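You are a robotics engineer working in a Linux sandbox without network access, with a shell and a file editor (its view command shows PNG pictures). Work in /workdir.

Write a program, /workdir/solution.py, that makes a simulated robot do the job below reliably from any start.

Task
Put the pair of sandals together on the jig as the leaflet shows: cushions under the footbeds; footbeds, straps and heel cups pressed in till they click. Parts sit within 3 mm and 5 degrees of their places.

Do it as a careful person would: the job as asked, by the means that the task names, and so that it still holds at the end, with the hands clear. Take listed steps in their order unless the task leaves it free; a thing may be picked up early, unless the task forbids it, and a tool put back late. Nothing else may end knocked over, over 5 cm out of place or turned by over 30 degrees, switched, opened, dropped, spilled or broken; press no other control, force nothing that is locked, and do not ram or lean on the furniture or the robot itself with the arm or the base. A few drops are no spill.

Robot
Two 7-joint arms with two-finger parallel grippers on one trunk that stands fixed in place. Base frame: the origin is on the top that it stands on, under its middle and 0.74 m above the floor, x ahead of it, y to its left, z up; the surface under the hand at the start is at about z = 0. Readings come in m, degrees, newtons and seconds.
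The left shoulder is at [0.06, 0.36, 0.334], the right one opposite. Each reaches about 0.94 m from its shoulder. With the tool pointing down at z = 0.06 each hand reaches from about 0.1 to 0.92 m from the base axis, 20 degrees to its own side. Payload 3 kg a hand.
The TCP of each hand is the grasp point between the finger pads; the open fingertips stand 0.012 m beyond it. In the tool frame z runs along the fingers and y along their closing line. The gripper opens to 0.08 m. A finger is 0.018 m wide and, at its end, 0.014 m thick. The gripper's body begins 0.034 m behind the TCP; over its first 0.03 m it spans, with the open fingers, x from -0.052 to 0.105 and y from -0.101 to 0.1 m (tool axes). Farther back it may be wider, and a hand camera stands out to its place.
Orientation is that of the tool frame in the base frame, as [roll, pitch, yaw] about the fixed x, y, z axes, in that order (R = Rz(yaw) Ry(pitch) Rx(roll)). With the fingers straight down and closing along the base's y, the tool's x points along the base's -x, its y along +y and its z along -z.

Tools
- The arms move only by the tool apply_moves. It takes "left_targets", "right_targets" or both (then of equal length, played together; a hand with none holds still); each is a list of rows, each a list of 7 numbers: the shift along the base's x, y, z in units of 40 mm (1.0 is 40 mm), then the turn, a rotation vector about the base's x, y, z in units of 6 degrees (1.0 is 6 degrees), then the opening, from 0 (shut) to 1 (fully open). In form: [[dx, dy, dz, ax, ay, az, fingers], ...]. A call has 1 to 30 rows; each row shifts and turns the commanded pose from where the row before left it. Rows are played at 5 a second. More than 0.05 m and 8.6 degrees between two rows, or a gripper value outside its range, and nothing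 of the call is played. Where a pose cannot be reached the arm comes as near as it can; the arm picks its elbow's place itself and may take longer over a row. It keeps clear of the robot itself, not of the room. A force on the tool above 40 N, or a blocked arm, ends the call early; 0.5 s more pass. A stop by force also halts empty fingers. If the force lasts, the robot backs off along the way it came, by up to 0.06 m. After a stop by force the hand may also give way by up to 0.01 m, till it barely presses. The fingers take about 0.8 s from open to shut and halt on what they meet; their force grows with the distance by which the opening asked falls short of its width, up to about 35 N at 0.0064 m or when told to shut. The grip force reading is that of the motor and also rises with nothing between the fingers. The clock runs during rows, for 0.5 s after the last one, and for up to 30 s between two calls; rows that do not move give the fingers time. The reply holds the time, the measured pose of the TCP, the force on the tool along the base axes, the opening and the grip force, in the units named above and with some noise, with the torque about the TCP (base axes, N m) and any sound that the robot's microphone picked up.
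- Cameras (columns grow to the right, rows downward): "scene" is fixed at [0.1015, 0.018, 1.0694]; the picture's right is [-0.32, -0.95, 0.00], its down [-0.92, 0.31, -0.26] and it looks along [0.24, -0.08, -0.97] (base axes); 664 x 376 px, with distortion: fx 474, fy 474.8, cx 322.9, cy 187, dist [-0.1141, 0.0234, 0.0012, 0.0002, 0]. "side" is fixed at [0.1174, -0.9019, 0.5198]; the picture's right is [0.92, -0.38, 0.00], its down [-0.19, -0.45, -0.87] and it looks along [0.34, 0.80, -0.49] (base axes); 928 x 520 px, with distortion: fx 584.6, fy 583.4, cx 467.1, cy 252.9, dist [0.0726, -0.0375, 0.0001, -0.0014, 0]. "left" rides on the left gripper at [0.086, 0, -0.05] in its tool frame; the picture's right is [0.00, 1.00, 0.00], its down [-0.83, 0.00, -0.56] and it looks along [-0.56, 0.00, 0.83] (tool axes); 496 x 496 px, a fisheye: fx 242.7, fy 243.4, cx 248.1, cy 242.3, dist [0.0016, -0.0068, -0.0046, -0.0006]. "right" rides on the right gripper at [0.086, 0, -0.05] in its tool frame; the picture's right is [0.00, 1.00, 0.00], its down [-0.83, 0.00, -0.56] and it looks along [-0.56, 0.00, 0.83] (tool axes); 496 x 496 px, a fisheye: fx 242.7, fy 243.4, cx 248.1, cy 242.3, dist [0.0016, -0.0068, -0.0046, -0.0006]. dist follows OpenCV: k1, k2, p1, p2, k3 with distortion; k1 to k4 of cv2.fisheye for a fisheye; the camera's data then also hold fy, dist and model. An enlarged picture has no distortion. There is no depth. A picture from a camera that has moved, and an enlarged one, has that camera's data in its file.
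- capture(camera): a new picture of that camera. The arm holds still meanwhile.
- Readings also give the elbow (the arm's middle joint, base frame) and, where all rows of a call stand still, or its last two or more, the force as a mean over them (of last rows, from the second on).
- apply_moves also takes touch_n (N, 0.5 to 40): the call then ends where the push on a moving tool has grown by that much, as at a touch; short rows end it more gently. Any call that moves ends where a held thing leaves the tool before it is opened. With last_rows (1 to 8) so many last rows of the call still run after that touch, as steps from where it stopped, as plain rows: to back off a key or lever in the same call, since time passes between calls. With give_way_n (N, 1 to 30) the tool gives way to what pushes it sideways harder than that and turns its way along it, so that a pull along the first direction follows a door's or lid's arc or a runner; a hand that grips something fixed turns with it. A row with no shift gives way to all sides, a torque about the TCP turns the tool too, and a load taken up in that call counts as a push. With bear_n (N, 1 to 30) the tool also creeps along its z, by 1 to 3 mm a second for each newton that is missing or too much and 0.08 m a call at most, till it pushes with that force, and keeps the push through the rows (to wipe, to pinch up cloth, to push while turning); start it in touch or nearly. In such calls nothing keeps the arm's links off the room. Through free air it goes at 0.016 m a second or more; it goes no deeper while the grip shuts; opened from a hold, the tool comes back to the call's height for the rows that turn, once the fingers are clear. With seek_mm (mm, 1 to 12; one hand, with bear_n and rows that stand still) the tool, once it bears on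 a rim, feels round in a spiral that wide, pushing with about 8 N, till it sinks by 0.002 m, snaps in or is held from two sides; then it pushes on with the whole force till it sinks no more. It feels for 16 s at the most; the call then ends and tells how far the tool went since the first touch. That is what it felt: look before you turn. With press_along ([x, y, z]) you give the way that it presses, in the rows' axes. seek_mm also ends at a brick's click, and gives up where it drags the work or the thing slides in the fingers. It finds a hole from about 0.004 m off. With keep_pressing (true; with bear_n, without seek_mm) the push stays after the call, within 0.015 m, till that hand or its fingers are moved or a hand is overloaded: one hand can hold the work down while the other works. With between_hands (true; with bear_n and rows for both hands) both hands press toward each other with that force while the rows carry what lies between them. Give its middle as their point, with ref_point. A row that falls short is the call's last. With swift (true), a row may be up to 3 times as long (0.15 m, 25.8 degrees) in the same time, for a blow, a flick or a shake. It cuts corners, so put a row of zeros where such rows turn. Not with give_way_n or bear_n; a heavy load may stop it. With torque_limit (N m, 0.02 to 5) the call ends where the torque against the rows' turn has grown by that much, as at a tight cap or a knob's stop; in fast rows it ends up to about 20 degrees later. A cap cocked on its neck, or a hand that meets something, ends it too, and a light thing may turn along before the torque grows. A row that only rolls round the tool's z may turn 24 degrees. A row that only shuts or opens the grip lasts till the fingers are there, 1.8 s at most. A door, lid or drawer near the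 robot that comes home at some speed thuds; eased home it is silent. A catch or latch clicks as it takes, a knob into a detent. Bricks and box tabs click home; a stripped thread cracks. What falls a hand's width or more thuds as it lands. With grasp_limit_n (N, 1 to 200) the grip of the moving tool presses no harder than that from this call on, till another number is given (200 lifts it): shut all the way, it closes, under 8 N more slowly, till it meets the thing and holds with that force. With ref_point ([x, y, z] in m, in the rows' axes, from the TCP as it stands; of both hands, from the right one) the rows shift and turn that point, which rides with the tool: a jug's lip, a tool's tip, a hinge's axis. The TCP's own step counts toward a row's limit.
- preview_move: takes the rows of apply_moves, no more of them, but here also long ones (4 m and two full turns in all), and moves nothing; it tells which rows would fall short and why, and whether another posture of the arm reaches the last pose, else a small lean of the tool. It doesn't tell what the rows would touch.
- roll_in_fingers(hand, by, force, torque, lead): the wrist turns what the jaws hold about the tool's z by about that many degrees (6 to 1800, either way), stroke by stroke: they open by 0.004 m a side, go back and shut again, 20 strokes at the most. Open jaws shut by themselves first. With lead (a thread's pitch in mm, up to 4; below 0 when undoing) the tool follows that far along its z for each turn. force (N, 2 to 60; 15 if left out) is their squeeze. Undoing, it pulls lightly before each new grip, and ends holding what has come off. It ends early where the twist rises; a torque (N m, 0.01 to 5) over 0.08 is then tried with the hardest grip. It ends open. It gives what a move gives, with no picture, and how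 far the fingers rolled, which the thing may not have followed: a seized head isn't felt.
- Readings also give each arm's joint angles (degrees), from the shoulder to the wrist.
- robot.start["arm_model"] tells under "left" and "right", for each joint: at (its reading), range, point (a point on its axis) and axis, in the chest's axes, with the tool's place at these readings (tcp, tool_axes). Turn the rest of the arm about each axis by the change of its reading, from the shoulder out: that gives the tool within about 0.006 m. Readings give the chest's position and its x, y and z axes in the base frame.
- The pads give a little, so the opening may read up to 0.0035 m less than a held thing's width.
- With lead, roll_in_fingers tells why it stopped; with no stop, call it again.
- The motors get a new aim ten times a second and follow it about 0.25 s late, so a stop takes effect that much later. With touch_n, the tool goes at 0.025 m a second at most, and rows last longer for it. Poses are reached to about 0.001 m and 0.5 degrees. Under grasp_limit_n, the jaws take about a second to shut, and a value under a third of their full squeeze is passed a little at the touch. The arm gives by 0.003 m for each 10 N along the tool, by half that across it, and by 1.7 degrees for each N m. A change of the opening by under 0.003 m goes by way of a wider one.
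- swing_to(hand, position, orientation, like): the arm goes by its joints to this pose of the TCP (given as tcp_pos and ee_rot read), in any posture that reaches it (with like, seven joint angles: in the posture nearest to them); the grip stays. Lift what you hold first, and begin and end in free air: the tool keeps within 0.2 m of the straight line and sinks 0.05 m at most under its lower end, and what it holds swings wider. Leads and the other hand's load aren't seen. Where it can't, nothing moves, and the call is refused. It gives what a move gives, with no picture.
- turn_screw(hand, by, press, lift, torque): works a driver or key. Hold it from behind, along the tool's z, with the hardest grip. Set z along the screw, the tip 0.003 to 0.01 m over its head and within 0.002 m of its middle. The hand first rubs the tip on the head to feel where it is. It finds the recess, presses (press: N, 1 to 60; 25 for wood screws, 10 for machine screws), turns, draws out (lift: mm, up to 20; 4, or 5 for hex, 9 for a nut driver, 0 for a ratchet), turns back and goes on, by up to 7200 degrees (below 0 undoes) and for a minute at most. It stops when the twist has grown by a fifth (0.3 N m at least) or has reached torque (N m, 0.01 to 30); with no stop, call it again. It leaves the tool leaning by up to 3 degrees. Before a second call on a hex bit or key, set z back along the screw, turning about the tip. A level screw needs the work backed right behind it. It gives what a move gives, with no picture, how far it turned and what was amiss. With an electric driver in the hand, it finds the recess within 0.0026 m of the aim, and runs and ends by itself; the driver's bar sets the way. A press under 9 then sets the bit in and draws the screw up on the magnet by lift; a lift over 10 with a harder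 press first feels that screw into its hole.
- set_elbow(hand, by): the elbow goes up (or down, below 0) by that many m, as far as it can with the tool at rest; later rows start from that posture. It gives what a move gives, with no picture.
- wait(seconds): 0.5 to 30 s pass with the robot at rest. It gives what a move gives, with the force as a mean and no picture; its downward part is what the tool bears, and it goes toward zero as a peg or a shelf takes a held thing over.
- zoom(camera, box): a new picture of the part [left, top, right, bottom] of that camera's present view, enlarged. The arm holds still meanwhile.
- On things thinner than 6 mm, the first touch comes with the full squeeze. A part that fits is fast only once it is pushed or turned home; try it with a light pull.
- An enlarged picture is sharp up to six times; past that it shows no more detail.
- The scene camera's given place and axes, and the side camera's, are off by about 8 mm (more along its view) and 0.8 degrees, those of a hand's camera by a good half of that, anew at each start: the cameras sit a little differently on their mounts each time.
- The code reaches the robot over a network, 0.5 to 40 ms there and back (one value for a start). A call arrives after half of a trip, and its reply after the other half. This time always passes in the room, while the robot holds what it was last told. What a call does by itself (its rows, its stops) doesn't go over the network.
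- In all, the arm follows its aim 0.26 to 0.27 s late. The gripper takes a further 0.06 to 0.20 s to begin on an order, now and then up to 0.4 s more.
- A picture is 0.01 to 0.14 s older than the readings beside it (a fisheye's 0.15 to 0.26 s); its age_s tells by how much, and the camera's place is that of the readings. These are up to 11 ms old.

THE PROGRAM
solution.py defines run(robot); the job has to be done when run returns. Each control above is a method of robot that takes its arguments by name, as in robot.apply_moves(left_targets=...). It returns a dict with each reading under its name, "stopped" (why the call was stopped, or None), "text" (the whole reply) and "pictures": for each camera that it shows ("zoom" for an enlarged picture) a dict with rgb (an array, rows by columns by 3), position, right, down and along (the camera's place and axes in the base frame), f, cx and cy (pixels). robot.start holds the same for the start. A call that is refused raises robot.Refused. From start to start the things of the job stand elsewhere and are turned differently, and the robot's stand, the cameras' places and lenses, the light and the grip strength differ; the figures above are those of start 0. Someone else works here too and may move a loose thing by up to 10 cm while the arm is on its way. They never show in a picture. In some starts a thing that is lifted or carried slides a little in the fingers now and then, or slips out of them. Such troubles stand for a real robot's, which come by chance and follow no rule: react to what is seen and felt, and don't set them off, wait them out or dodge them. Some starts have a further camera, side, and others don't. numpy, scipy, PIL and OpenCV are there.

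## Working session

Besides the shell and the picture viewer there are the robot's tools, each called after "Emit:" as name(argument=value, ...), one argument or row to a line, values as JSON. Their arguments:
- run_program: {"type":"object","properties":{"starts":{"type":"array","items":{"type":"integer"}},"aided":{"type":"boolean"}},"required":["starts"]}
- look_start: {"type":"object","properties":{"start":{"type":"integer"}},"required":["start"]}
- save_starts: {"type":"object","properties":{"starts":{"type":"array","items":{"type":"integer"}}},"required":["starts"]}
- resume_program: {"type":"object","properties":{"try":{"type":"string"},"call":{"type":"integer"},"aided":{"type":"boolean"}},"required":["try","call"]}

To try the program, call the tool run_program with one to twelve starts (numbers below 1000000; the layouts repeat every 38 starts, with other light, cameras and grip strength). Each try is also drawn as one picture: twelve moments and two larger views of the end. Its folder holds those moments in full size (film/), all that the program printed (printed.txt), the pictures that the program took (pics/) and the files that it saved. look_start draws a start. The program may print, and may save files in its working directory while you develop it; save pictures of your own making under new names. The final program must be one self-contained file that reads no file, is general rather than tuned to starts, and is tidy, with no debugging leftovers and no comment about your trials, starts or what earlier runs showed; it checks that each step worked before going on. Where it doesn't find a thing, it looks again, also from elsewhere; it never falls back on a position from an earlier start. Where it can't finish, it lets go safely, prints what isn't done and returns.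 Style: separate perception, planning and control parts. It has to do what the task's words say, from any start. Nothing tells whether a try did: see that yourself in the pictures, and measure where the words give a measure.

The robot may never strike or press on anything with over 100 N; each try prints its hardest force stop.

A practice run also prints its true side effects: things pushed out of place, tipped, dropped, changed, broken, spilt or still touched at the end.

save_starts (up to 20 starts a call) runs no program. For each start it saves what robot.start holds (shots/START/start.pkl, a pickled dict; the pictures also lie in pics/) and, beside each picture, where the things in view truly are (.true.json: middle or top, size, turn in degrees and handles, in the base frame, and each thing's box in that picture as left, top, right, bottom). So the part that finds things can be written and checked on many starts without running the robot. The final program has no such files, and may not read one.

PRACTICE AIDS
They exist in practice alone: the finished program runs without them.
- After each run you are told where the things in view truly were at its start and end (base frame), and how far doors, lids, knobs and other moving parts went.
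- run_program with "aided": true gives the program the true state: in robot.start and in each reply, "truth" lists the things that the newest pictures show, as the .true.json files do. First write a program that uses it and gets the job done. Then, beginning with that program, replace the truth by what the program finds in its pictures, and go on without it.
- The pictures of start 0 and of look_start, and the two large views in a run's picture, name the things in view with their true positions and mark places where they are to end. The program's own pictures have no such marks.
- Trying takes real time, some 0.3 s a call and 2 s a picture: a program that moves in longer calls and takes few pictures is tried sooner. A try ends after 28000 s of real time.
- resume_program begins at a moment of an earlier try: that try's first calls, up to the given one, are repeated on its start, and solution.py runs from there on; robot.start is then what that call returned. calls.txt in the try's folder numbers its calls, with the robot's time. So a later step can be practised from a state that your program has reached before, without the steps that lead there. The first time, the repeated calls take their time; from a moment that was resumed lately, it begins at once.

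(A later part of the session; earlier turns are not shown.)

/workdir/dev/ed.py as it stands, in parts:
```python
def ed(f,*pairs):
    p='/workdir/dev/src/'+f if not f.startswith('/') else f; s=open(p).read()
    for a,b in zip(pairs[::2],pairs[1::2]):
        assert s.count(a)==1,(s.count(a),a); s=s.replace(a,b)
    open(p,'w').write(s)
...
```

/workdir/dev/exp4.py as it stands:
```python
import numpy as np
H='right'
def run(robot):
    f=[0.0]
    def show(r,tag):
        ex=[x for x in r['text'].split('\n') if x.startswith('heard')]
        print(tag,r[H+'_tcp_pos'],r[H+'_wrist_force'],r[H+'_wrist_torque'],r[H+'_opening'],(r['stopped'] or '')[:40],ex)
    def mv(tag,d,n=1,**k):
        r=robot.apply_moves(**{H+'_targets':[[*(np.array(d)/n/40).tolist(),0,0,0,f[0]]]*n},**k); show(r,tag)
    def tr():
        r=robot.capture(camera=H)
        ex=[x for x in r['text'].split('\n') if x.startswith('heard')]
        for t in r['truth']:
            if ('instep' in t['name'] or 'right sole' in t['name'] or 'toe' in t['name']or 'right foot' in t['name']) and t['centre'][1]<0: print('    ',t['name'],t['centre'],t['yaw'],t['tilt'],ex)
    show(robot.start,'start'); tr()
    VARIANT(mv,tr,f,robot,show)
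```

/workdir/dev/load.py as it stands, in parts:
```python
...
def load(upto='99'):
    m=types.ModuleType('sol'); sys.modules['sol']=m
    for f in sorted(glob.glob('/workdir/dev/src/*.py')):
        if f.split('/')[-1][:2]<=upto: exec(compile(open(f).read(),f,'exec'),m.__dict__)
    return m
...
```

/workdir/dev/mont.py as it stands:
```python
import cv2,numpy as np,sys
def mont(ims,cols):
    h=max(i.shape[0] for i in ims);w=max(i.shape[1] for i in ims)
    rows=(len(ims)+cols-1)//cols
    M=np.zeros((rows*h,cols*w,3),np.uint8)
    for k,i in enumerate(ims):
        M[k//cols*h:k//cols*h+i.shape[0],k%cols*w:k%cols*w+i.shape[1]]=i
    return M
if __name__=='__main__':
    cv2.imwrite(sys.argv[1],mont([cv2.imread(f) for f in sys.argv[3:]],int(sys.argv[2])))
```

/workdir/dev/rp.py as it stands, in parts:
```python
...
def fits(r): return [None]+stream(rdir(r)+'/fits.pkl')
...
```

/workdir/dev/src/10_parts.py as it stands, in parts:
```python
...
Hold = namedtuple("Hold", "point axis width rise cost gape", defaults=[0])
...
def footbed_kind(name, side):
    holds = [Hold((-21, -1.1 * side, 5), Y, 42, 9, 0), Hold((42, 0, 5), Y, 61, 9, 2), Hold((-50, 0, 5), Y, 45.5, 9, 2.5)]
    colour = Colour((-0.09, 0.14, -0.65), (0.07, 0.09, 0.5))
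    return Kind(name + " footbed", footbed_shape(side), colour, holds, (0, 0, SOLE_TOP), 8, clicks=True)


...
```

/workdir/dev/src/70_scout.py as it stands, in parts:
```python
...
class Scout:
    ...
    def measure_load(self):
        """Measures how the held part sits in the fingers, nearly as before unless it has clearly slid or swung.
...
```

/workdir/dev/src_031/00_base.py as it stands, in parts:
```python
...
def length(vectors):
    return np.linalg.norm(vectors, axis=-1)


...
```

```bash
cd /workdir; ls shots | head -50 | tr '\n' ' '; ls shots/0 shots/0/pics; python3 - <<'E'
import json,glob
for s in range(38):
    best=None
    for f in glob.glob(f'/workdir/shots/{s}/pics/*.true.json'):
        T=json.load(open(f)); T=T if isinstance(T,list) else T.get('things',T)
        if best is None or len(T)>len(best): best=T
    if not best: continue
    jig=[t for t in best if 'jig' in t['name']][0]
    print(s,round(jig['yaw']),' '.join(t['name'][0]+t['name'].split()[-1][:2]+('+' if t['centre'][1]>jig['centre'][1] else '-') for t in best[1:] if 'centre' in t))
E
```

```text
0 1 10 11 12 13 14 15 16 17 18 19 2 20 21 22 23 24 25 26 27 28 29 3 30 31 32 33 34 35 36 37 4 5 6 7 8 9 shots/0:
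pics
start.pkl

shots/0/pics:
000_left.json
000_left.png
000_left.true.json
000_right.json
000_right.png
000_right.true.json
000_scene.json
000_scene.png
000_scene.true.json
000_side.json
000_side.png
000_side.true.json
0 -90 lso+ hcu+ bcu+ rso- hcu- bcu- lfo+ tst+ ist+ ast+ hcu+ rfo- tst- ist- ast-
1 -90 lso+ hcu+ bcu+ rso- hcu- bcu- lfo+ tst+ ist+ ast+ hcu+ rfo- tst- ist- ast-
2 -90 lso+ hcu+ bcu+ rso- hcu- bcu- lfo+ tst+ ist+ ast+ hcu+ rfo- tst- ist- ast-
3 -90 lso+ hcu+ bcu+ rso- hcu- bcu- lfo+ tst+ ist+ ast+ hcu+ rfo- tst- ist- ast-
4 -90 lso+ hcu+ bcu+ rso- hcu- bcu- lfo+ tst+ ist+ ast+ hcu+ rfo- tst- ist- ast-
5 -90 lso+ hcu+ bcu+ rso- hcu- bcu- lfo+ tst+ ist+ ast+ hcu+ rfo- tst- ist- ast-
6 -90 lso+ hcu+ bcu+ rso- hcu+ bcu- lfo+ tst+ ist+ ast+ hcu+ rfo- tst- ist- ast-
7 -90 lso+ hcu+ bcu+ rso- hcu- bcu- lfo+ tst+ ist+ ast+ hcu+ rfo- tst- ist- ast-
8 -90 lso+ hcu+ bcu+ rso- hcu- bcu- lfo+ tst+ ist- ast+ hcu+ rfo- tst- ist- ast-
9 -90 lso+ hcu+ bcu+ rso- hcu- bcu- lfo+ tst+ ist+ ast+ hcu+ rfo- tst- ist- ast-
10 -90 lso+ hcu+ bcu+ rso- hcu- bcu- lfo+ tst+ ist+ ast+ hcu+ rfo- tst- ist- ast-
11 -90 lso+ hcu+ bcu+ rso- hcu- bcu- lfo+ tst+ ist+ ast+ hcu+ rfo- tst- ist- ast+
12 -90 lso+ hcu+ bcu+ rso- hcu- bcu- lfo+ tst+ ist+ ast+ hcu+ rfo- tst- ist- ast-
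13 -90 lso+ hcu+ bcu+ rso- hcu- bcu- lfo+ tst+ ist+ ast+ hcu+ rfo- tst- ist- ast-
14 -90 lso+ hcu+ bcu+ rso- hcu- bcu- lfo+ tst+ ist+ ast+ hcu+ rfo- tst- ist- ast-
15 -90 lso+ hcu+ bcu+ rso- hcu- bcu- lfo+ tst+ ist+ ast+ hcu+ rfo- tst- ist- ast-
16 -90 lso+ hcu+ bcu+ rso- hcu- bcu- lfo+ tst+ ist+ ast+ hcu+ rfo- tst- ist- ast-
17 -90 lso+ hcu+ bcu+ rso- hcu- bcu- lfo+ tst+ ist+ ast+ hcu+ rfo- tst- ist- ast-
18 -89 lso+ hcu+ bcu+ rso- hcu- bcu- lfo+ tst+ ist+ ast+ hcu+ rfo- tst- ist- ast-
19 -90 lso+ hcu+ bcu+ rso- hcu- bcu- lfo+ tst+ ist+ ast+ hcu+ rfo- tst- ist- ast-
20 -90 lso+ hcu+ bcu+ rso- hcu- bcu- lfo+ tst+ ist+ ast+ hcu+ rfo- tst- ist+ ast-
21 -90 lso+ hcu+ bcu+ rso- hcu- bcu- lfo+ tst+ ist+ ast+ hcu+ rfo- tst- ist- ast-
22 -90 lso+ hcu+ bcu+ rso- hcu- bcu- lfo+ tst+ ist+ ast+ hcu+ rfo- tst- ist- ast-
23 -90 lso+ hcu+ bcu+ rso- hcu- bcu- lfo+ tst+ ist+ ast+ hcu+ rfo- tst- ist- ast-
24 -90 lso+ hcu+ bcu+ rso- hcu- bcu- lfo+ tst+ ist+ ast+ hcu+ rfo- tst- ist- ast-
25 -90 lso+ hcu+ bcu+ rso- hcu- bcu- lfo+ tst+ ist+ ast+ hcu+ rfo- tst- ist- ast-
26 -90 lso+ hcu+ bcu+ rso- hcu- bcu- lfo+ tst+ ist+ ast+ hcu+ rfo- tst- ist- ast-
27 -90 lso+ hcu+ bcu+ rso- hcu- bcu- lfo+ tst+ ist+ ast+ hcu+ rfo- tst- ist- ast-
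28 -90 lso+ hcu+ bcu+ rso- hcu- bcu- lfo+ tst+ ist+ ast+ hcu+ rfo- tst- ist- ast-
29 -90 lso+ hcu+ bcu+ rso- hcu- bcu- lfo+ tst+ ist+ ast+ hcu+ rfo- tst- ist- ast-
30 -90 lso+ hcu+ bcu+ rso- hcu- bcu- lfo+ tst+ ist+ ast+ hcu+ rfo- tst- ist- ast-
31 -90 lso+ hcu+ bcu+ rso- hcu- bcu- lfo+ tst+ ist+ ast+ hcu+ rfo- tst- ist- ast-
32 -90 lso+ hcu+ bcu+ rso- hcu+ bcu- lfo+ tst+ ist+ ast+ hcu+ rfo- tst- ist- ast-
33 -90 lso+ hcu+ bcu+ rso- hcu- bcu- lfo+ tst+ ist+ ast+ hcu+ rfo- tst- ist- ast-
34 -90 lso+ hcu+ bcu+ rso- hcu- bcu- lfo+ tst+ ist+ ast+ hcu+ rfo- tst- ist- ast-
35 -90 lso+ hcu+ bcu+ rso- hcu- bcu- lfo+ tst+ ist+ ast+ hcu+ rfo- tst- ist- ast-
36 -1 lso+ hcu+ bcu+ rso- hcu- bcu- lfo+ tst+ ist+ ast+ hcu+ rfo- tst- ist- ast-
37 -90 lso+ hcu+ bcu+ rso- hcu- bcu- lfo+ tst+ ist+ ast+ hcu+ rfo- tst- ist- ast-
```

```bash
cd /workdir; python3 - <<'E'
import glob,re,collections
C=collections.Counter()
for f in sorted(glob.glob('runs/0[123]*/dev.txt')):
    L=open(f).read().split('\n'); kind=''; jy=None
    for i,l in enumerate(L):
        if 'found jig' in l: jy=float(re.search(r'\[(.*?)\]',l).group(1).split()[1])
        if 'step ====' in l: kind=l.split('======== ')[1].split(' real')[0]; ys=[]
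        if ' pick ' in l and 'tilt' in l: ys.append(float(re.search(r'at \[(.*?)\]',l).group(1).split()[1]))
        if 'snap' in l and jy is not None and 'foot' not in kind and ys:
            side=int(kind.split()[-1]); own=(ys[-1]-jy)*side<0
            C[own]+=1
            if not own: print(f,kind,jy,ys)
print(C)
E
```

```text
runs/026_start0/dev.txt toe strap -1 -0.09 [-0.45]
runs/026_start0/dev.txt toe strap 1 -0.09 [0.18]
runs/026_start1/dev.txt ankle strap -1 -0.39 [-0.3, -0.56]
runs/026_start12/dev.txt ankle strap -1 0.01 [-0.05]
runs/026_start12/dev.txt ankle strap 1 0.01 [0.13]
runs/026_start12/dev.txt heel cup -1 0.01 [-0.28]
runs/026_start12/dev.txt heel cup 1 0.01 [0.29]
runs/027_start19/dev.txt toe strap -1 -0.39 [-0.12, -0.12, -0.12, -0.73, -0.64]
runs/027_start9/dev.txt instep strap -1 -0.29 [-0.1, -0.19, -0.05, -0.65]
runs/027_start9/dev.txt instep strap 1 -0.29 [-0.52, -0.64, -0.77, -0.61, -0.61, -0.05]
runs/027_start9/dev.txt heel cup -1 -0.29 [0.08, -0.15, -0.01, -0.61]
runs/031_start25/dev.txt toe strap -1 -0.24 [0.16, -0.6]
runs/031_start25/dev.txt toe strap 1 -0.24 [0.0]
runs/031_start25/dev.txt heel cup 1 -0.24 [-0.58, 0.04]
runs/031_start27/dev.txt heel cup -1 0.01 [-0.29]
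runs/032_start18/dev.txt heel cup 1 -0.23 [-0.6, 0.03]
runs/032_start2/dev.txt toe strap 1 -0.19 [-0.41, 0.03]
runs/032_start6/dev.txt heel cup 1 -0.19 [-0.44, 0.09]
runs/032_start8/dev.txt toe strap -1 0.01 [-0.19]
runs/032_start8/dev.txt instep strap -1 0.01 [-0.12]
Counter({True: 149, False: 20})
```

```bash
cd /workdir/dev; timeout 280 python3 - <<'E'
from rp import *
import re,collections,os
C=collections.Counter()
for f in sorted(glob.glob('/workdir/runs/0[23]*/dev.txt')):
    r=f.split('/')[3]
    if not os.path.exists(f[:-7]+'fits.pkl') or r=='032_start27': continue
    try: F=fits(r)
    except Exception: continue
    L=open(f).read().split('\n'); kind=''; jy=None
    for i,l in enumerate(L):
        if 'found jig' in l: jy=float(re.search(r'\[(.*?)\]',l).group(1).split()[1])
        if 'step ====' in l: kind=l.split('======== ')[1].split(' real')[0]; ys=[]
        if ' pick ' in l and 'tilt' in l: ys.append(float(re.search(r'at \[(.*?)\]',l).group(1).split()[1]))
        m=re.search(r'#(\d+) measure_load',l)
        if m: n=int(m.group(1))
        if ('snap' in l or 'bear_n' in l) and jy is not None and 'strap' in kind and ys:
            side=int(kind.split()[-1]); own=(ys[-1]-jy)*side<0
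            T=[t for t in F[n]['truth'] or [] if t['name']==F[n]['kind']]
            if not T: continue
            t=min(T,key=lambda t:length(np.array(t['centre'])-F[n]['out'][0][:3,3]))
            key=(kind.split()[0],'own' if own else 'cross' if len(ys)==1 else 'cross?',abs(round(t['yaw']/180)),'snap' in l)
            C[key]+=1
            if not own: print(r,kind,key)
for k in sorted(C): print(k,C[k])
E
```

```text
026_start0 toe strap -1 ('toe', 'cross', 0, True)
026_start0 toe strap 1 ('toe', 'cross', 0, True)
026_start0 instep strap -1 ('instep', 'cross', 1, False)
026_start0 instep strap -1 ('instep', 'cross', 1, False)
026_start0 instep strap -1 ('instep', 'cross', 1, False)
026_start0 instep strap -1 ('instep', 'cross', 1, False)
026_start0 instep strap -1 ('instep', 'cross', 1, False)
026_start1 ankle strap -1 ('ankle', 'cross?', 0, True)
026_start12 ankle strap -1 ('ankle', 'cross', 0, True)
026_start12 ankle strap 1 ('ankle', 'cross', 0, True)
027_start19 toe strap -1 ('toe', 'cross?', 1, True)
027_start9 instep strap -1 ('instep', 'cross?', 1, True)
027_start9 instep strap 1 ('instep', 'cross?', 1, True)
031_start25 toe strap -1 ('toe', 'cross?', 0, True)
031_start25 toe strap 1 ('toe', 'cross', 1, True)
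032_start2 toe strap 1 ('toe', 'cross?', 0, True)
032_start8 toe strap -1 ('toe', 'cross', 0, True)
032_start8 instep strap -1 ('instep', 'cross', 1, True)
('ankle', 'cross', 0, True) 2
('ankle', 'cross?', 0, True) 1
('ankle', 'own', 0, True) 30
('ankle', 'own', 1, True) 4
('instep', 'cross', 1, False) 5
('instep', 'cross', 1, True) 1
('instep', 'cross?', 1, True) 2
('instep', 'own', 0, True) 19
('instep', 'own', 1, True) 19
('toe', 'cross', 0, True) 3
('toe', 'cross', 1, True) 1
('toe', 'cross?', 0, True) 2
('toe', 'cross?', 1, True) 1
('toe', 'own', 0, True) 21
('toe', 'own', 1, True) 21
```

```bash
cd /workdir/dev; timeout 280 python3 - <<'E'
from rp import *
import re,collections,os
for f in sorted(glob.glob('/workdir/runs/0[23]*/fits.pkl')):
    r=f.split('/')[3]
    try: F=fits(r)
    except Exception: continue
    for name in ('toe strap','instep strap','ankle strap','heel cup','heel cushion','ball cushion'):
        for x in F[:0:-1]:
            T=[t for t in x.get('truth') or [] if t['name']==name]
            if len(T)==2:
                if T[0]['centre'][1]<T[1]['centre'][1] and min(t['centre'][2] for t in T)>.034: print(r,name,[(t['centre'],t['yaw']) for t in T])
                break
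E
```

```text
021_start11 ball cushion [([0.384, -0.085, 0.036], -63.0), ([0.385, -0.084, 0.045], 3.0)]
022_start2 heel cushion [([0.234, -0.134, 0.036], -81.0), ([0.235, -0.133, 0.047], 115.0)]
026_start0 toe strap [([0.386, -0.146, 0.052], -2.0), ([0.384, -0.035, 0.052], 0.0)]
026_start1 ball cushion [([0.383, -0.447, 0.036], -69.0), ([0.383, -0.333, 0.036], 109.0)]
026_start12 ankle strap [([0.303, -0.046, 0.062], 0.0), ([0.304, 0.064, 0.062], 1.0)]
026_start12 heel cushion [([0.286, -0.046, 0.036], 99.0), ([0.286, 0.064, 0.036], -69.0)]
026_start12 ball cushion [([0.383, -0.047, 0.036], 110.0), ([0.384, 0.065, 0.036], -121.0)]
027_start12 ball cushion [([0.382, -0.046, 0.036], 51.0), ([0.383, 0.064, 0.036], -122.0)]
032_start36 ball cushion [([0.327, -0.346, 0.036], 178.0), ([0.215, -0.342, 0.036], -98.0)]
```

```bash
cd /workdir; sed -i "s/if ('instep' in t\['name'\] or 'right sole' in t\['name'\] or 'toe' in t\['name'\]or 'right foot' in t\['name'\])/if ('instep' in t['name'] or 'right foot' in t['name'] and t['centre'][2]>.0455)/" dev/exp4.py; cat dev/exp4.py - > solution.py <<'E'
def VARIANT(mv,tr,f,robot,show):
    P=dict(bear_n=8,press_along=[0,0,-1])
    mv('back',[-3,0,0],6,grasp_limit_n=10,**P); tr()
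    mv('back',[-1.5,0,0],6,**P); tr()
    mv('back',[-1.5,0,0],6,**P); tr()
    f[0]=65/80
    mv('open',[0,0,0],grasp_limit_n=200); tr()
    mv('up',[0,0,50],3)
E
```

```text
(no output)
```

Emit:
resume_program(
  try="032_start27",
  call=563,
  aided=true,
)

```text
start 27: the program ran to its end; ended at 634 s after 10 calls; force stops 0; side effects: none; picture: runs/035_start27/film.png
truly, at the start (base frame, m): sandal jig middle [0.335, 0.01, 0.016], turned -90.0 degrees; left sandal sole middle [0.322, 0.189, 0.014], turned 2.0 degrees; heel cushion middle [0.167, 0.13, 0.005], turned 159.0 degrees; ball cushion middle [0.493, 0.377, 0.005], turned -152.0 degrees; right sandal sole middle [0.336, -0.167, 0.014], turned -4.0 degrees; heel cushion middle [0.398, -0.348, 0.005], turned 101.0 degrees; ball cushion middle [0.191, -0.18, 0.005], turned -24.0 degrees; left footbed middle [0.325, 0.282, 0.004], turned 0.0 degrees; toe strap middle [0.474, 0.264, 0.022], turned -65.0 degrees; instep strap middle [0.569, 0.308, 0.028], turned -43.0 degrees; ankle strap middle [0.457, 0.172, 0.032], turned 19.0 degrees; heel cup middle [0.354, 0.378, 0.026], turned 19.0 degrees; right footbed middle [0.334, -0.264, 0.004], turned -1.0 degrees; toe strap middle [0.489, -0.314, 0.022], turned 0.0 degrees; instep strap middle [0.124, -0.235, 0.008], turned 64.0 degrees; ankle strap middle [0.497, -0.128, 0.032], turned -15.0 degrees
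truly, at the end (base frame, m): sandal jig middle [0.335, 0.01, 0.016], turned -90.0 degrees; left sandal sole middle [0.343, 0.065, 0.035], turned 0.0 degrees; right sandal sole middle [0.342, -0.045, 0.035], turned 0.0 degrees; left footbed middle [0.343, 0.065, 0.045], turned -1.0 degrees; toe strap middle [0.385, 0.065, 0.052], turned 0.0 degrees; instep strap middle [0.343, 0.065, 0.058], turned 0.0 degrees; ankle strap middle [0.457, 0.172, 0.032], turned 19.0 degrees; heel cup middle [0.354, 0.378, 0.026], turned 19.0 degrees; right footbed middle [0.343, -0.045, 0.045], turned 0.0 degrees; toe strap middle [0.384, -0.046, 0.052], turned 0.0 degrees; instep strap middle [0.342, -0.046, 0.058], turned 0.0 degrees; ankle strap middle [0.497, -0.128, 0.032], turned -15.0 degrees; leaflet middle [0.634, 0.01, 0.133], turned -90.0 degrees
start [0.3574, -0.0462, 0.0653] [-1.6, -3.9, 15.2] [-0.02, 0.09, 0.0] 0.0544  []
     instep strap [0.346, -0.046, 0.058] 0.0 8 []
back [0.3562, -0.0457, 0.0655] [3.2, -1.9, 7.7] [0.0, 0.0, 0.03] 0.0547  []
     instep strap [0.345, -0.046, 0.058] 0.0 7 []
back [0.3551, -0.0457, 0.0654] [4.6, -2.7, 8.4] [-0.08, -0.01, 0.05] 0.0547  []
     instep strap [0.344, -0.046, 0.058] 0.0 6 []
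back [0.3535, -0.0457, 0.0653] [3.4, -3.6, 9.3] [-0.07, -0.02, 0.02] 0.0547  ['heard: snap']
     instep strap [0.342, -0.046, 0.058] 0.0 0 []
open [0.3537, -0.0457, 0.0653] [-0.1, 1.5, 0.9] [0.0, 0.01, -0.06] 0.0647  []
     instep strap [0.342, -0.046, 0.058] 0.0 0 []
up [0.3522, -0.0473, 0.1134] [-1.0, 0.1, 0.9] [0.04, 0.02, -0.01] 0.0647  []
```

```bash
cd /workdir; cat dev/exp4.py - > solution.py <<'E'
def VARIANT(mv,tr,f,robot,show):
    P=dict(bear_n=10,press_along=[0,0,-1])
    x=np.array(robot.start['right_tcp_pos'])
    for i in range(5):
        d=(np.array([.3543,-.0464,0])-x)*(1000,1000,0)
        r=robot.apply_moves(right_targets=[[*(d/6/40).tolist(),0,0,0,0]]*6,**P); show(r,str(d.round(1))); tr()
        x=np.array(r['right_tcp_pos'])
        if 'snap' in r['text']: break
    f[0]=65/80
    mv('open',[0,0,0],grasp_limit_n=200); tr()
    mv('up',[0,0,50],3)
E
```

```text
(no output)
```

Emit:
resume_program(
  try="032_start27",
  call=563,
  aided=true,
)

```text
start 27: the program ran to its end; ended at 633 s after 10 calls; force stops 0; side effects: none; picture: runs/036_start27/film.png
truly, at the start (base frame, m): sandal jig middle [0.335, 0.01, 0.016], turned -90.0 degrees; left sandal sole middle [0.322, 0.189, 0.014], turned 2.0 degrees; heel cushion middle [0.167, 0.13, 0.005], turned 159.0 degrees; ball cushion middle [0.493, 0.377, 0.005], turned -152.0 degrees; right sandal sole middle [0.336, -0.167, 0.014], turned -4.0 degrees; heel cushion middle [0.398, -0.348, 0.005], turned 101.0 degrees; ball cushion middle [0.191, -0.18, 0.005], turned -24.0 degrees; left footbed middle [0.325, 0.282, 0.004], turned 0.0 degrees; toe strap middle [0.474, 0.264, 0.022], turned -65.0 degrees; instep strap middle [0.569, 0.308, 0.028],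 turned -43.0 degrees; ankle strap middle [0.457, 0.172, 0.032], turned 19.0 degrees; heel cup middle [0.354, 0.378, 0.026], turned 19.0 degrees; right footbed middle [0.334, -0.264, 0.004], turned -1.0 degrees; toe strap middle [0.489, -0.314, 0.022], turned 0.0 degrees; instep strap middle [0.124, -0.235, 0.008], turned 64.0 degrees; ankle strap middle [0.497, -0.128, 0.032], turned -15.0 degrees
truly, at the end (base frame, m): sandal jig middle [0.335, 0.01, 0.016], turned -90.0 degrees; left sandal sole middle [0.343, 0.065, 0.035], turned 0.0 degrees; right sandal sole middle [0.342, -0.046, 0.035], turned 0.0 degrees; left footbed middle [0.343, 0.065, 0.045], turned -1.0 degrees; toe strap middle [0.385, 0.065, 0.052], turned 0.0 degrees; instep strap middle [0.343, 0.065, 0.058], turned 0.0 degrees; ankle strap middle [0.457, 0.172, 0.032], turned 19.0 degrees; heel cup middle [0.354, 0.378, 0.026], turned 19.0 degrees; right footbed middle [0.343, -0.046, 0.045], turned 0.0 degrees; toe strap middle [0.384, -0.046, 0.052], turned 0.0 degrees; instep strap middle [0.342, -0.046, 0.058], turned 0.0 degrees; ankle strap middle [0.497, -0.128, 0.032], turned -15.0 degrees; leaflet middle [0.634, 0.01, 0.133], turned -90.0 degrees
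start [0.3574, -0.0462, 0.0653] [-1.6, -3.9, 15.2] [-0.02, 0.09, 0.0] 0.0544  []
     instep strap [0.346, -0.046, 0.058] 0.0 8 []
[-3.1 -0.2 -0. ] [0.3568, -0.0458, 0.0656] [3.8, -2.2, 10.1] [0.0, -0.01, 0.02] 0.0544  []
     instep strap [0.345, -0.046, 0.058] 0.0 8 []
[-2.5 -0.6 -0. ] [0.3551, -0.0461, 0.0657] [8.0, -1.8, 9.6] [-0.03, -0.06, 0.09] 0.0544  []
     instep strap [0.344, -0.046, 0.058] 0.0 6 []
[-0.8 -0.3 -0. ] [0.354, -0.046, 0.0655] [3.5, -1.3, 13.3] [-0.03, -0.02, 0.05] 0.0544  ['heard: snap']
     instep strap [0.343, -0.046, 0.058] 0.0 3 []
open [0.3541, -0.0459, 0.0655] [0.9, -0.6, 0.2] [-0.06, -0.02, -0.05] 0.0651  []
     instep strap [0.342, -0.046, 0.058] 0.0 0 []
up [0.3516, -0.0477, 0.112] [1.0, 1.0, 0.2] [-0.01, -0.01, -0.02] 0.0651  []
```

```bash
cd /workdir; grep -E "step ====|SETBACK| pick |heard" runs/032_start36/dev.txt | cut -c1-170; python3 - <<'E'
import glob,re,numpy as np
R=[]
for f in sorted(glob.glob('/workdir/runs/03[0-2]*/dev.txt')+glob.glob('/workdir/runs/02[6-9]*/dev.txt')):
    for l in open(f):
        m=re.search(r'measure_load(\S*) (.*) e(\S+) c(\S+) s(\S+) d \[(.*?)\] TRUE-err \[(.*?)\]',l)
        if m:
            e,c=float(m.group(3)),float(m.group(4)); err=np.linalg.norm(np.array(m.group(7).split(),float))
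            if e>.42 and (c<.4): print(f[14:25],l.strip()[:170])
E
```

```text
  168.5 step ======== left sole -1 real 410 cpu 60
  168.5 pick left left sole at [ 0.34 -0.21  0.01] lean 0 hold [-22.   1.  12.] w61 tilt 0 cost 2.8 lift 0.051
  210.7 pick right left sole at [ 0.2  -0.17  0.01] lean 0 hold [-56   0  12] w65 tilt 48 cost 12.7 lift 0.050
  248.7 step ======== right sole 1 real 502 cpu 73
  248.7 pick right right sole at [ 0.33 -0.57  0.01] lean 0 hold [-22.  -1.  12.] w61 tilt 23 cost 5.9 lift 0.052
  279.9 step ======== heel cushion -1 real 536 cpu 78
  279.9 pick right heel cushion at [ 0.09 -0.21  0.  ] lean 0 hold [0. 0. 6.] w28 tilt 48 cost 7.2 lift 0.050
  319.5 step ======== ball cushion -1 real 571 cpu 80
  319.5 pick left ball cushion at [ 0.16 -0.05  0.  ] lean 0 hold [0. 0. 6.] w36 tilt 23 cost 4.8 lift 0.050
  339.3 SETBACK in insert : as it sits in the fingers it can't be put in [  18.   26.   49.  143.   -3.   34. -126.]
  350.5 pick left ball cushion at [ 0.38 -0.01  0.01] lean 0 hold [0. 0. 6.] w36 tilt 14 cost 6.1 lift 0.050
  365.8 SETBACK in insert : as it sits in the fingers it can't be put in [  9.  25.  35. 141.  -0.  15. -79.]
  375.1 pick left ball cushion at [ 0.38 -0.01  0.01] lean 0 hold [0. 0. 6.] w36 tilt 14 cost 7.3 lift 0.061
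  387.6 SETBACK in pick : the hand met something on its way down [   9.   25.   36.  133.   -9.   37. -129.]
  387.6 pick right ball cushion at [ 0.59 -0.65  0.01] lean 0 hold [0. 0. 6.] w36 tilt 48 cost 8.3 lift 0.057
  434.4 step ======== heel cushion 1 real 686 cpu 94
  434.4 pick right heel cushion at [ 0.5  -0.72  0.  ] lean 0 hold [0. 0. 6.] w28 tilt 14 cost 3.2 lift 0.050
  469.4 step ======== ball cushion 1 real 722 cpu 98
  469.4 pick left ball cushion at [ 0.38 -0.01  0.01] lean 0 hold [0. 0. 6.] w36 tilt 0 cost 4.8 lift 0.050
  522.1 step ======== left footbed -1 real 822 cpu 110
  522.1 pick right left footbed at [ 0.33 -0.12  0.  ] lean 0 hold [-21.   1.   5.] w42 tilt 0 cost 2.1 lift 0.050
  558.1 pick right left footbed at [ 0.28 -0.75  0.  ] lean 0 hold [-21.   1.   5.] w42 tilt 0 cost 2.1 lift 0.050
  584.9 pick left left footbed at [ 0.32 -0.11  0.  ] lean 0 hold [-21.   1.   5.] w42 tilt 0 cost 2.0 lift 0.050
  597.5 SETBACK in pick : the left footbed isn't where it was [  21.   31.   38.  130.  -39.   30. -121.]
  621.9 pick left left footbed at [ 0.33 -0.18  0.  ] lean 0 hold [-21.   1.   5.] w42 tilt 0 cost 2.0 lift 0.050
  660.6 pick right left footbed at [ 0.36 -0.05  0.  ] lean 0 hold [-21.   1.   5.] w42 tilt 0 cost 2.9 lift 0.050
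  699.1 pick right left footbed at [ 0.28 -0.75  0.  ] lean 0 hold [-21.   1.   5.] w42 tilt 0 cost 2.1 lift 0.050
  726.7 pick right left footbed at [ 0.32 -0.11  0.  ] lean 0 hold [-21.   1.   5.] w42 tilt 0 cost 3.0 lift 0.050
  755.0 pick right left footbed at [ 0.28 -0.75  0.  ] lean 0 hold [-21.   1.   5.] w42 tilt 0 cost 2.1 lift 0.050
  767.5 SETBACK in pick : the left footbed slipped out of the fingers [-58.  17.   0. 146.   0.  17. -88.]
  792.0 pick right left footbed at [ 0.28 -0.75  0.01] lean 0 hold [-21.   1.   5.] w42 tilt 0 cost 3.3 lift 0.050
  842.0 pick right left footbed at [ 0.32 -0.11  0.  ] lean 0 hold [-21.   1.   5.] w42 tilt 0 cost 3.1 lift 0.050
  872.7 pick right left footbed at [ 0.28 -0.75  0.  ] lean 0 hold [-21.   1.   5.] w42 tilt 0 cost 3.3 lift 0.050
  904.9 pick right left footbed at [ 0.32 -0.11  0.  ] lean 0 hold [-21.   1.   5.] w42 tilt 0 cost 3.1 lift 0.050
  938.0 pick right left footbed at [ 0.28 -0.75  0.  ] lean 0 hold [-21.   1.   5.] w42 tilt 0 cost 3.3 lift 0.050
  958.7 SETBACK in set_down : the left footbed slipped out of the fingers [-28.  13. -28. 146.  16.  23.  79.]
  985.6 pick right left footbed at [ 0.29 -0.75  0.01] lean 0 hold [42  0  5] w61 tilt 0 cost 4.0 lift 0.050
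 1032.6 SETBACK in step : the left footbed couldn't be put in [  35.   11.    4.  156.   -2.   13. -139.]
027_start19 360.9   #39 measure_load ball cushion e0.95 c0.34 s0.83 d [-0.1 -0.3  0.5  0.1 -0.1  0. ] TRUE-err [-0.  -0.9  1.7] yaw 0.0 tilt 0.2/1
027_start27 1001.0   #76 measure_load ball cushion e0.94 c0.36 s0.85 d [-0.1 -0.2  0.2 -0.3  0.   0. ] TRUE-err [ 0.  -0.2  0.8] yaw -0.0 tilt 0.2/1
027_start27 1003.6   #78 measure_load ball cushion e0.94 c0.38 s0.85 d [ 0.   0.   0.   0.1 -0.1 -0. ] TRUE-err [ 0.6 -0.2  0. ] yaw -0.0 tilt 0.2/1
027_start29 655.5   #62 measure_load ball cushion e0.94 c0.39 s0.89 d [ 0.   0.2 -0.1  0.3 -0.4 -0. ] TRUE-err [ 0.6 -0.2  0.1] yaw 0.0 tilt 0.5/1
027_start9/ 825.0   #62 measure_load ball cushion e0.94 c0.34 s0.86 d [ 0.  -0.1  0.2  0.2 -0.1 -0. ] TRUE-err [ 0.7  0.4 -0.1] yaw 0.0 tilt 0.2/1
032_start27 627.1   #95 measure_load*20 instep strap e0.46 c0.03 s0.41 d [ 33.2  -0.6  22.1  -1.5 -58.9  -0.2] TRUE-err [8.7 0.6 7.8] yaw 0.6 tilt 59.0/4
032_start36 365.8   #41 measure_load ball cushion e0.95 c0.37 s0.85 d [ 0.1 -0.1  0.6  0.5 -0.2 -0. ] TRUE-err [-0.5 -0.4  0.8] yaw -0.0 tilt 0.2/0
032_start36 365.8   #42 measure_load ball cushion e0.95 c0.37 s0.86 d [ 0.1  0.1  0.1  0.1  0.  -0. ] TRUE-err [-0.4 -0.3  0.8] yaw -0.0 tilt 0.3/0
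032_start36 368.2   #43 measure_load ball cushion e0.95 c0.38 s0.86 d [ 0.1  0.3 -0.4  0.1 -0.  -0. ] TRUE-err [-0.2  0.   0.7] yaw -0.0 tilt 0.3/0
```

```bash
cd /workdir/dev; cat t_plan.py; sed -n '/^class Pilot/,$p' src/40_kin.py
```

```text
from rp import *
import time,sys
def scene_for(s):
    st=pickle.load(open(f'/workdir/shots/{s}/start.pkl','rb'))
    chains={h:Chain(st['arm_model'][h],st['chest position']) for h in HANDS}
    sc=Scene(); 
    for t in truth(s):
        k=tkind(t['name']); p=tpose(t)
        if t['tilt']>5: p=frame((*t['centre'][:2],0),turn(2,t['yaw']*DEG))@rests(k)[1]
        sc.things.append(Thing(k,p))
    j=sc.all_of(JIG)[0].middle
    an=[t.middle[0] for t in sc.all_of(STRAPS[2])]
    x0=max(.535,max(an)+.04) if s!=25 else .5
    P=lattice(np.arange(x0,x0+.15,.003),j[1]+np.arange(-.21,.21,.003)); W=lattice([.76],np.arange(-1,.7,.003),[1.])
    sc.obstacles=np.r_[np.c_[P,(P[:,0]-x0)*1.73],W,lattice(np.arange(-.05,.08,.003),np.arange(-.04,.04,.003),[.1])]
    sc.bare=lattice(np.arange(.1,.66,.005),j[1]+np.arange(-.42,.42,.005),[0])
    return chains,sc
def desc(t):
    i=[h.point is t.hold.point and h.width==t.hold.width for h in t.part.kind.holds].index(True)
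    return f"{t.hand[0]}{i or ''}{'~%d'%t.hold.gape if t.hold.gape else ''}{'/%d'%round(180-lean(t.pick.tool)/DEG) if t.pick.tool[2,2]>-.999 else ''}:{t.cost:.0f}"
def fetch(chains,sc,part,seat):
    o=[]
    for _ in range(6):
        P=Planner(chains,sc,part); t=P.to_seat(part,seat,())
        if t: return ''.join(o)+desc(t)
        t=P.relay(part,()) or P.clearance(part,())
        if not t: break
        b=Planner(chains,sc,t.part).berth(t.hand,t.part.kind,t.hold,in_fingers(t.pick.tool,t.part,t.hold),[carry(t.goal,t.part.kind.shape.middle)*(1,1,0)],t.pick.postures)
        o.append(f"[{'' if t.part is part else t.part.kind.name+' '}{desc(t)}>{b.rest[0,3]:.2f},{b.rest[1,3]:.2f} L{lean(b.pose)/DEG:.0f}/{lean(b.rest)/DEG:.0f} T{180-lean(b.stop.tool)/DEG:.0f}]"); t.part.pose=b.rest
    return ''.join(o)+f'NONE[{part.kind.name} {part.middle[:2]}]'
if __name__=='__main__':
  for s in sys.argv[1:]:
    chains,sc=scene(s) if '_' in s else scene_for(int(s)); t0=time.time(); o=[]
    for kind,side in STEPS:
        base=sc.base_for(kind,side); seat=seat_on(base,kind); parts=sc.loose(kind)
        if not parts: o.append('.'); continue
        part=max(parts,key=lambda p:p.middle[1]); o.append(fetch(chains,sc,part,seat))
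        part.pose=seat; part.base=base
    print(s,' '.join(o),round(time.time()-t0),flush=True)
class Pilot:
    """Finds postures and ways for one arm, clear of the terrain, the camera's pole and both arms."""
    POLE = np.array([(0, 0, height, 0.045) for height in np.arange(0.03, 1.1, 0.06)])
    HAND_SKIN = np.concatenate([box_skin(*box, 0.02) for box in np.unique(
        np.concatenate([hand_boxes(share * WIDEST) for share in (0, 0.5, 1)]), axis=0)])

    def __init__(self, chain, terrain, other_chain, other_posture):
        self.chain, self.terrain = chain, terrain
        other_arm = np.c_[other_chain.balls(other_posture)[0], Chain.RADII + 0.05]
        other_arm[Chain.SHOULDER, 3] -= 0.035
        self.fixtures = np.concatenate([self.POLE, other_chain.column, other_arm])
        self.feet = np.concatenate([chain.foot, other_chain.foot])

    def foot_gap(self, points):
        """How far points are outside the space around the arms' feet."""
        beside = np.min([length(points[..., :2] - axis) for axis in self.feet], axis=0)
        return np.maximum(beside - Chain.FOOT_RADIUS, points[..., 2] - Chain.FOOT_HEIGHT)

    def body_gap(self, postures, margin=0.006):
        """The least distance from the robot's own body and from the terrain."""
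        balls, radii, column = self.chain.balls(postures), Chain.RADII, self.chain.column
        near, far, links = Chain.SHOULDER, Chain.BEYOND_ELBOW, Chain.BEYOND_SHOULDER
        return np.min([gap(balls[:, far], radii[far], balls[:, near], radii[near]) - 0.01,
                       (self.foot_gap(balls[:, links]) - radii[links]).min(1) + 0.01,
                       gap(balls[:, far], radii[far], column[:, :3], column[:, 3]),
                       gap(balls[:, 5:], radii[5:], self.fixtures[:, :3], self.fixtures[:, 3]),
                       (self.terrain.headroom(balls[:, links], 0.054 + 2 * margin) - radii[links]).min(1) + 0.01], axis=0)

    def rated_postures(self, tool):
        """The usable postures for a tool pose, and how awkward each is."""
        postures = self.chain.postures(tool)
        if not len(postures):
            return postures, np.zeros(0)
        elbow = self.chain.joints(postures)[0][:, 3, 2]
        cost = ((4 / (self.chain.slack(postures) / DEG + 1)).sum(1) + 5 * (elbow.max() - elbow)
                + np.abs(postures) @ (0, 0, 0.12, 0, 0.3, 0, 0) + 3 * (postures[:, 5] < 0))
        best = np.argsort(cost)[:90]
        room = self.body_gap(postures[best])
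        usable = room > 0.012
        return postures[best][usable], cost[best][usable] + 2 * np.clip(1 - room[usable] / 0.05, 0, 1) ** 2

    def entry(self, low, high):
        """The postures at the high pose from which the tool can go straight to the low one, with their costs."""
        shift, _ = difference(low, high)
        steps = max(1, round(length(shift) / 0.04))
        postures, cost = self.rated_postures(low)
        for step in range(1, steps + 1):
            if not len(postures):
                break
            above, above_cost = self.rated_postures(frame(shift * step / steps) @ low)
            jump = (np.abs(above[:, None] - postures) * (0.4, 1, 0.4, 1, 1, 1, 1)).max(-1)
            cost = np.where(jump < 22 * DEG, np.maximum(above_cost[:, None], cost), np.inf).min(1) + 0.05 * above_cost
            postures, cost = above[np.isfinite(cost)], cost[np.isfinite(cost)]
        free = self.spare_room(postures, self.HAND_SKIN, 0.006).min(1) > 0 if len(postures) else []
        return postures[free], cost[free]

    def spare_room(self, postures, skin, margin):
        """For each posture, by how much the hand and the arm have more room than they need."""
        places, axes = self.chain.joints(postures)
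        points = skin @ axes[:, -1].transpose(0, 2, 1) + places[:, -1:]
        return np.c_[self.terrain.headroom(points, margin).min(1) - margin, self.body_gap(postures, margin) - 0.008,
                     self.foot_gap(points[:, :len(self.HAND_SKIN)]).min(1)]

    def leg_is_clear(self, start, end, skin, margin, cramped=False):
        """Whether a swing is safe; a cramped one may start with too little room as long as it loses no more."""
        postures = np.linspace(start, end, int(np.abs(end - start) @ (22, 26, 14, 20, 8, 10, 4)) + 3)
        tcp = self.chain.joints(postures)[0][:, -1]
        straight = np.linspace(tcp[0], tcp[-1], len(tcp))
        if length(tcp - straight).max() > 0.15 or tcp[:, 2].min() < straight[:, 2].min() - 0.035:
            return False
        room = self.spare_room(postures, skin, margin)
        return (room[1:] > cramped * np.minimum(np.maximum.accumulate(room)[:-1] - 2 * MM, 0)).all()

    def waypoints(self, start, end, random):
        """Postures through which a way may lead: above both ends, between them and scattered around."""
        found = []
        for posture in (start, end):
            tool = self.chain.tool(posture)
            outward = unit((tool[:3, 3] - self.chain.shoulder) * (1, 1, 0))
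            for up, out in ((0.03, 0), (0.06, 0), (0.12, 0), (0.02, 0.06), (0.06, -0.08)):
                options = self.chain.postures(frame(out * outward) @ raised(tool, up))
                if len(options):
                    found.append(options[travel(options, posture).argmin()])
        lift = DEG * np.array([0, -10, 0, -14, 0, 0, 0])
        found += [start + share * (end - start) + up * lift for share in (0.25, 0.5, 0.75) for up in (0, 0.5, 1, 2)]
        found += [start + random.random() * (end - start) + random.uniform(0, 3) * lift + random.normal(0, 0.3, 7)
                  for _ in range(30)]
        return np.clip(found, self.chain.limits[:, 0] + 5 * DEG, self.chain.limits[:, 1] - 5 * DEG)

    def way(self, start, end, load, random, direct=True):
        """The postures to swing through, with the points of a load given in the tool frame; None if there is no way."""
        skin = np.concatenate([self.HAND_SKIN, load])
        if direct and self.leg_is_clear(start, end, skin, 0.018):
            return [end]
        for margin, cramped in ((0.018, False), (0.012, False), (0.006, False), (0.006, True)):
            nodes = self.waypoints(start, end, random)
            nodes = np.vstack([start, end, nodes[self.spare_room(nodes, skin, margin).min(1) > 0]])
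            tcp = self.chain.joints(nodes)[0][:, -1]
            costs = travel(nodes[:, None], nodes) + (8 if len(load) else 1) * length(tcp[:, None] - tcp) + 0.4
            costs[0, 1] *= direct
            checked = set()
            while len(checked) < 250:
                before = dijkstra(costs, indices=0, return_predecessors=True)[1]
                if before[1] < 0:
                    break
                route = [1]
                while route[0]:
                    route.insert(0, before[route[0]])
                legs = list(zip(route, route[1:]))
                for a, b in set(legs) - checked:
                    checked.add((a, b))
                    costs[a, b] *= self.leg_is_clear(nodes[a], nodes[b], skin, margin, cramped)
                if all(costs[leg] for leg in legs):
                    return list(nodes[route[1:]])
        return None
```

View /workdir/shots/36/pics/000_scene.png

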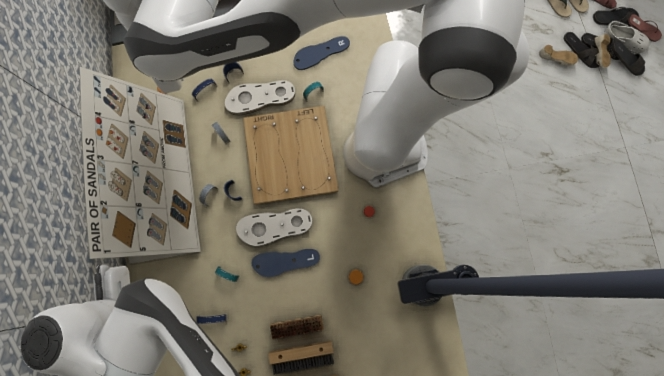

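```bash
cd /workdir/dev; grep -n "FOOT\|self.foot\b\|self.column" src/40_kin.py | head; timeout 500 python3 t_plan.py 36; grep -h "near the robot" /workdir/runs/0*/dev.txt | cut -c1-220 | tail -8
```

```text
53:    FOOT_RADIUS, FOOT_HEIGHT = 0.1, 0.164
60:        self.column = self.COLUMN + np.append(self.shoulder, 0)
61:        self.foot = self.shoulder[:2] + MM * np.array([(1, -7 * np.sign(self.shoulder[1])), (-80, 0)])
142:        return np.maximum(beside - Chain.FOOT_RADIUS, points[..., 2] - Chain.FOOT_HEIGHT)
36 [l:3>0.32,-0.03 L0/0 T0][r:2>0.36,-0.73 L0/0 T0]r1/48:11 r/23:6 r/48:7 l/23:5 r/14:3 r/28:5 [r:2>0.30,-0.77 L0/0 T0][r:2>0.32,-0.03 L0/0 T0][r:2>0.30,-0.77 L0/0 T0][r:2>0.32,-0.03 L0/0 T0][r:2>0.30,-0.77 L0/0 T0][r:2>0.32,-0.03 L0/0 T0]NONE[left footbed [ 0.32  -0.031]] r/23:5 l2/28:8 r/32:7 l2/32:9 r/28:6 r2/48:12 r/23:7 r1/32:12 . 48
  795.3     apply 11x [  0.5   0.1 -17.6] f0 {'touch_n': 5} [0.2737, -0.3452, 0.0745] F [0.9, 0.4, 0.9] op 0.0514 row 4 (right hand): the arm was blocked (arm near the robot's body)  
  813.8     apply 11x [  0.1   0.1 -18.2] f0 {'touch_n': 5} [0.2742, -0.3453, 0.0745] F [-0.3, 0.0, -0.2] op 0.0514 row 4 (right hand): the arm was blocked (arm near the robot's body)  
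  818.0     apply 11x [ -0.4   0.3 -18. ] f0 {'touch_n': 5} [0.2751, -0.3452, 0.073] F [0.8, 0.0, 0.5] op 0.0514 row 5 (right hand): the arm was blocked (arm near the robot's body)  
  824.6     apply 11x [ -0.4  -0.1 -18.1] f0 {'touch_n': 5} [0.2736, -0.3448, 0.0801] F [-0.1, -0.5, 0.9] op 0.0514 row 2 (right hand): the arm was blocked (arm near the robot's body)  
  834.2     apply 11x [ -0.2  -0.1 -17.5] f0 {'touch_n': 5} [0.2729, -0.3452, 0.0805] F [-0.7, 0.1, -0.9] op 0.0514 row 1 (right hand): the arm was blocked (arm near the robot's body)  
```

```bash
cd /workdir/dev; awk '/step ======== heel cup -1/{p=1} /step ======== heel cup 1/{p=0} p' ../runs/032_start37/dev.txt | grep -E "swing|SETBACK| pick |heard|limit|touch_n': 5" | cut -c1-190; sed -n 40,75p src/40_kin.py
python3 - <<'E'
from ed import *
ed('10_parts.py','''    holds = [Hold((-21, -1.1 * side, 5), Y, 42, 9, 0), Hold((42, 0, 5), Y, 61, 9, 2), Hold((-50, 0, 5), Y, 45.5, 9, 2.5)]
''','''    holds = [Hold((-21, -1.1 * side, 5), Y, 42, 9, 0), Hold((42, 0, 5), Y, 61, 9, 2),
             Hold((-50, 0, 5), Y, 45.5, 9, 2.5), Hold((-64, 0, 5), Y, 44, 9, 5)]
''')
E
cat data.py | head -12; timeout 500 python3 t_plan.py 36
```

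```text
  721.4 pick left heel cup at [0.07 0.09 0.03] lean 0 hold [-6  0 29] w52 tilt 14 cost 9.0 lift 0.055
  725.0     swing   [0.2641, -0.0107, 0.2125] F [0.6, 0.2, -0.5] op 0.0606   [  23.   -9.   24.  152. -111.   -9.   48.]
  726.3     swing   [0.065, 0.086, 0.0922] F [-0.4, -0.6, 0.1] op 0.0606   [  29.    5.   32.  166. -109.  -11.   45.]
  741.7     swing   [0.2394, 0.0092, 0.3245] F [0.2, 0.6, -0.2] op 0.0514   [  21.  -28.   19.  154. -112.  -29.   26.]
  741.7     REFUSED swing_to [0.27453607561232535, -0.23441392842614334, 0.14138533314729887] [ 52.  29.  21. 110. -36.  43.  98.] the robot refused a call (it found no way there; nothing mo
  741.7     REFUSED swing_to [0.3338287499944635, -0.1702477847320681, 0.31474394965055696] [ 37.   1.  20. 132. -74.   7.  62.] the robot refused a call (it found no way there; nothing move
  743.0     swing   [0.2963, -0.093, 0.3403] F [0.0, 0.3, -0.5] op 0.0514   [ 30. -14.  19. 144. -91. -10.  42.]
  744.2     swing   [0.3337, -0.1705, 0.3146] F [-0.3, -0.4, -0.7] op 0.0514   [ 33.   1.  24. 132. -74.   8.  62.]
  746.3     swing   [0.2745, -0.2341, 0.1409] F [-0.1, -0.4, 0.7] op 0.0514   [ 53.  29.  21. 111. -36.  43.  98.]
  756.3     apply 11x [  0.3  -0.2 -17.4] f0 {'touch_n': 5} [0.274, -0.2344, 0.0657] F [0.2, 0.2, 1.4] op 0.0514 row 11 (left hand): TOUCH ['heard: snap'] 
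             (1, (0, 0, 0)), (2, (-WRIST, 0, HAND)))
    # Each ball: the joint that carries it, its place in that joint's frame and its radius, in mm.
    BALLS = np.array([
        (1, 0, 77, 0, 65), (1, 0, -77, 0, 65), (1, 0, 0, 0, 62), (1, 0, 0, 110, 60), (1, 0, 0, 210, 60),
        (3, 0, 50, 0, 62), (3, 0, -50, 0, 62), (3, -82, 0, 90, 60), (3, -82, 0, 180, 58),
        (4, 0, 75, -100, 35), (4, 0, -75, -100, 35), (4, 0, 75, 0, 52), (4, 0, -75, 0, 52), (5, 0, 0, 0, 50),
        (6, 0, 0, -240, 52), (6, 0, 0, -185, 46), (6, 0, 0, -130, 46), (6, 0, -62, -128, 27),
        (6, 0, 66, -70, 40), (6, 0, -66, -70, 40), (6, -12, 0, -68, 42), (6, 88, 0, -65, 24),
        (6, 0, 35, -15, 14), (6, 0, -35, -15, 14)])
    RADII = BALLS[:, 4] * MM
    SHOULDER, BEYOND_SHOULDER, BEYOND_ELBOW = slice(0, 3), slice(5, 17), slice(9, None)
    COLUMN = MM * np.array([(0, 0, -90, 57), (0, 0, -150, 57)])
    # The robot keeps its arms out of upright cylinders around their feet.
    FOOT_RADIUS, FOOT_HEIGHT = 0.1, 0.164

    def __init__(self, model, chest):
        self.shoulder = np.add(model["point"][0], chest)
        sense = np.sign(model["axis"][0][2])
        self.signs = np.array([sense, 1, sense, 1, sense, 1, sense])
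        self.limits = np.sort(np.radians(model["range"]) * self.signs[:, None], axis=1)
        self.column = self.COLUMN + np.append(self.shoulder, 0)
        self.foot = self.shoulder[:2] + MM * np.array([(1, -7 * np.sign(self.shoulder[1])), (-80, 0)])

    def joints(self, postures):
        """The places and the axes of all joints' frames; the last one is the tool's."""
        postures = np.atleast_2d(postures)
        places, axes = [], []
        place, rotation = np.tile(self.shoulder, (len(postures), 1)), np.eye(3)
        for (axis, offset), angle in zip(self.LINKS, postures.T):
            place, rotation = place + rotation @ np.array(offset, float), rotation @ turn(axis, angle)
            places.append(place)
            axes.append(rotation)
        return np.stack(places, 1), np.stack(axes, 1)

    def tool(self, posture):
        places, axes = self.joints(posture)
from load import *
from truth import truth
import pickle
KN={k.name:k for k in [JIG]+[s[0] for s in STEPS]}
def tkind(n): return KN.get(n.replace('sandal ',''))
def tpose(t):
    k=tkind(t['name']); R=turn(2,(t['yaw']+(90 if k is JIG else 0))*DEG)
    p=frame(np.array(t['centre'])-R@k.shape.middle,R)
    if abs(p[2,3])<.0012: p[2,3]=0
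    return p
def dataset(s):
    L=pickle.load(open(f'/workdir/runs/018_start{s}/log.pkl','rb')); eyes={h:Eye() for h in HANDS}; V=[]
36 [l:3>0.32,-0.03 L0/0 T0][r:2>0.36,-0.73 L0/0 T0]r1/48:11 r/23:6 r/48:7 l/23:5 r/14:3 r/28:5 r3/48:15 r/23:5 l2/28:8 r/32:7 l2/32:9 r/28:6 r2/48:12 r/23:7 r1/32:12 . 34
```

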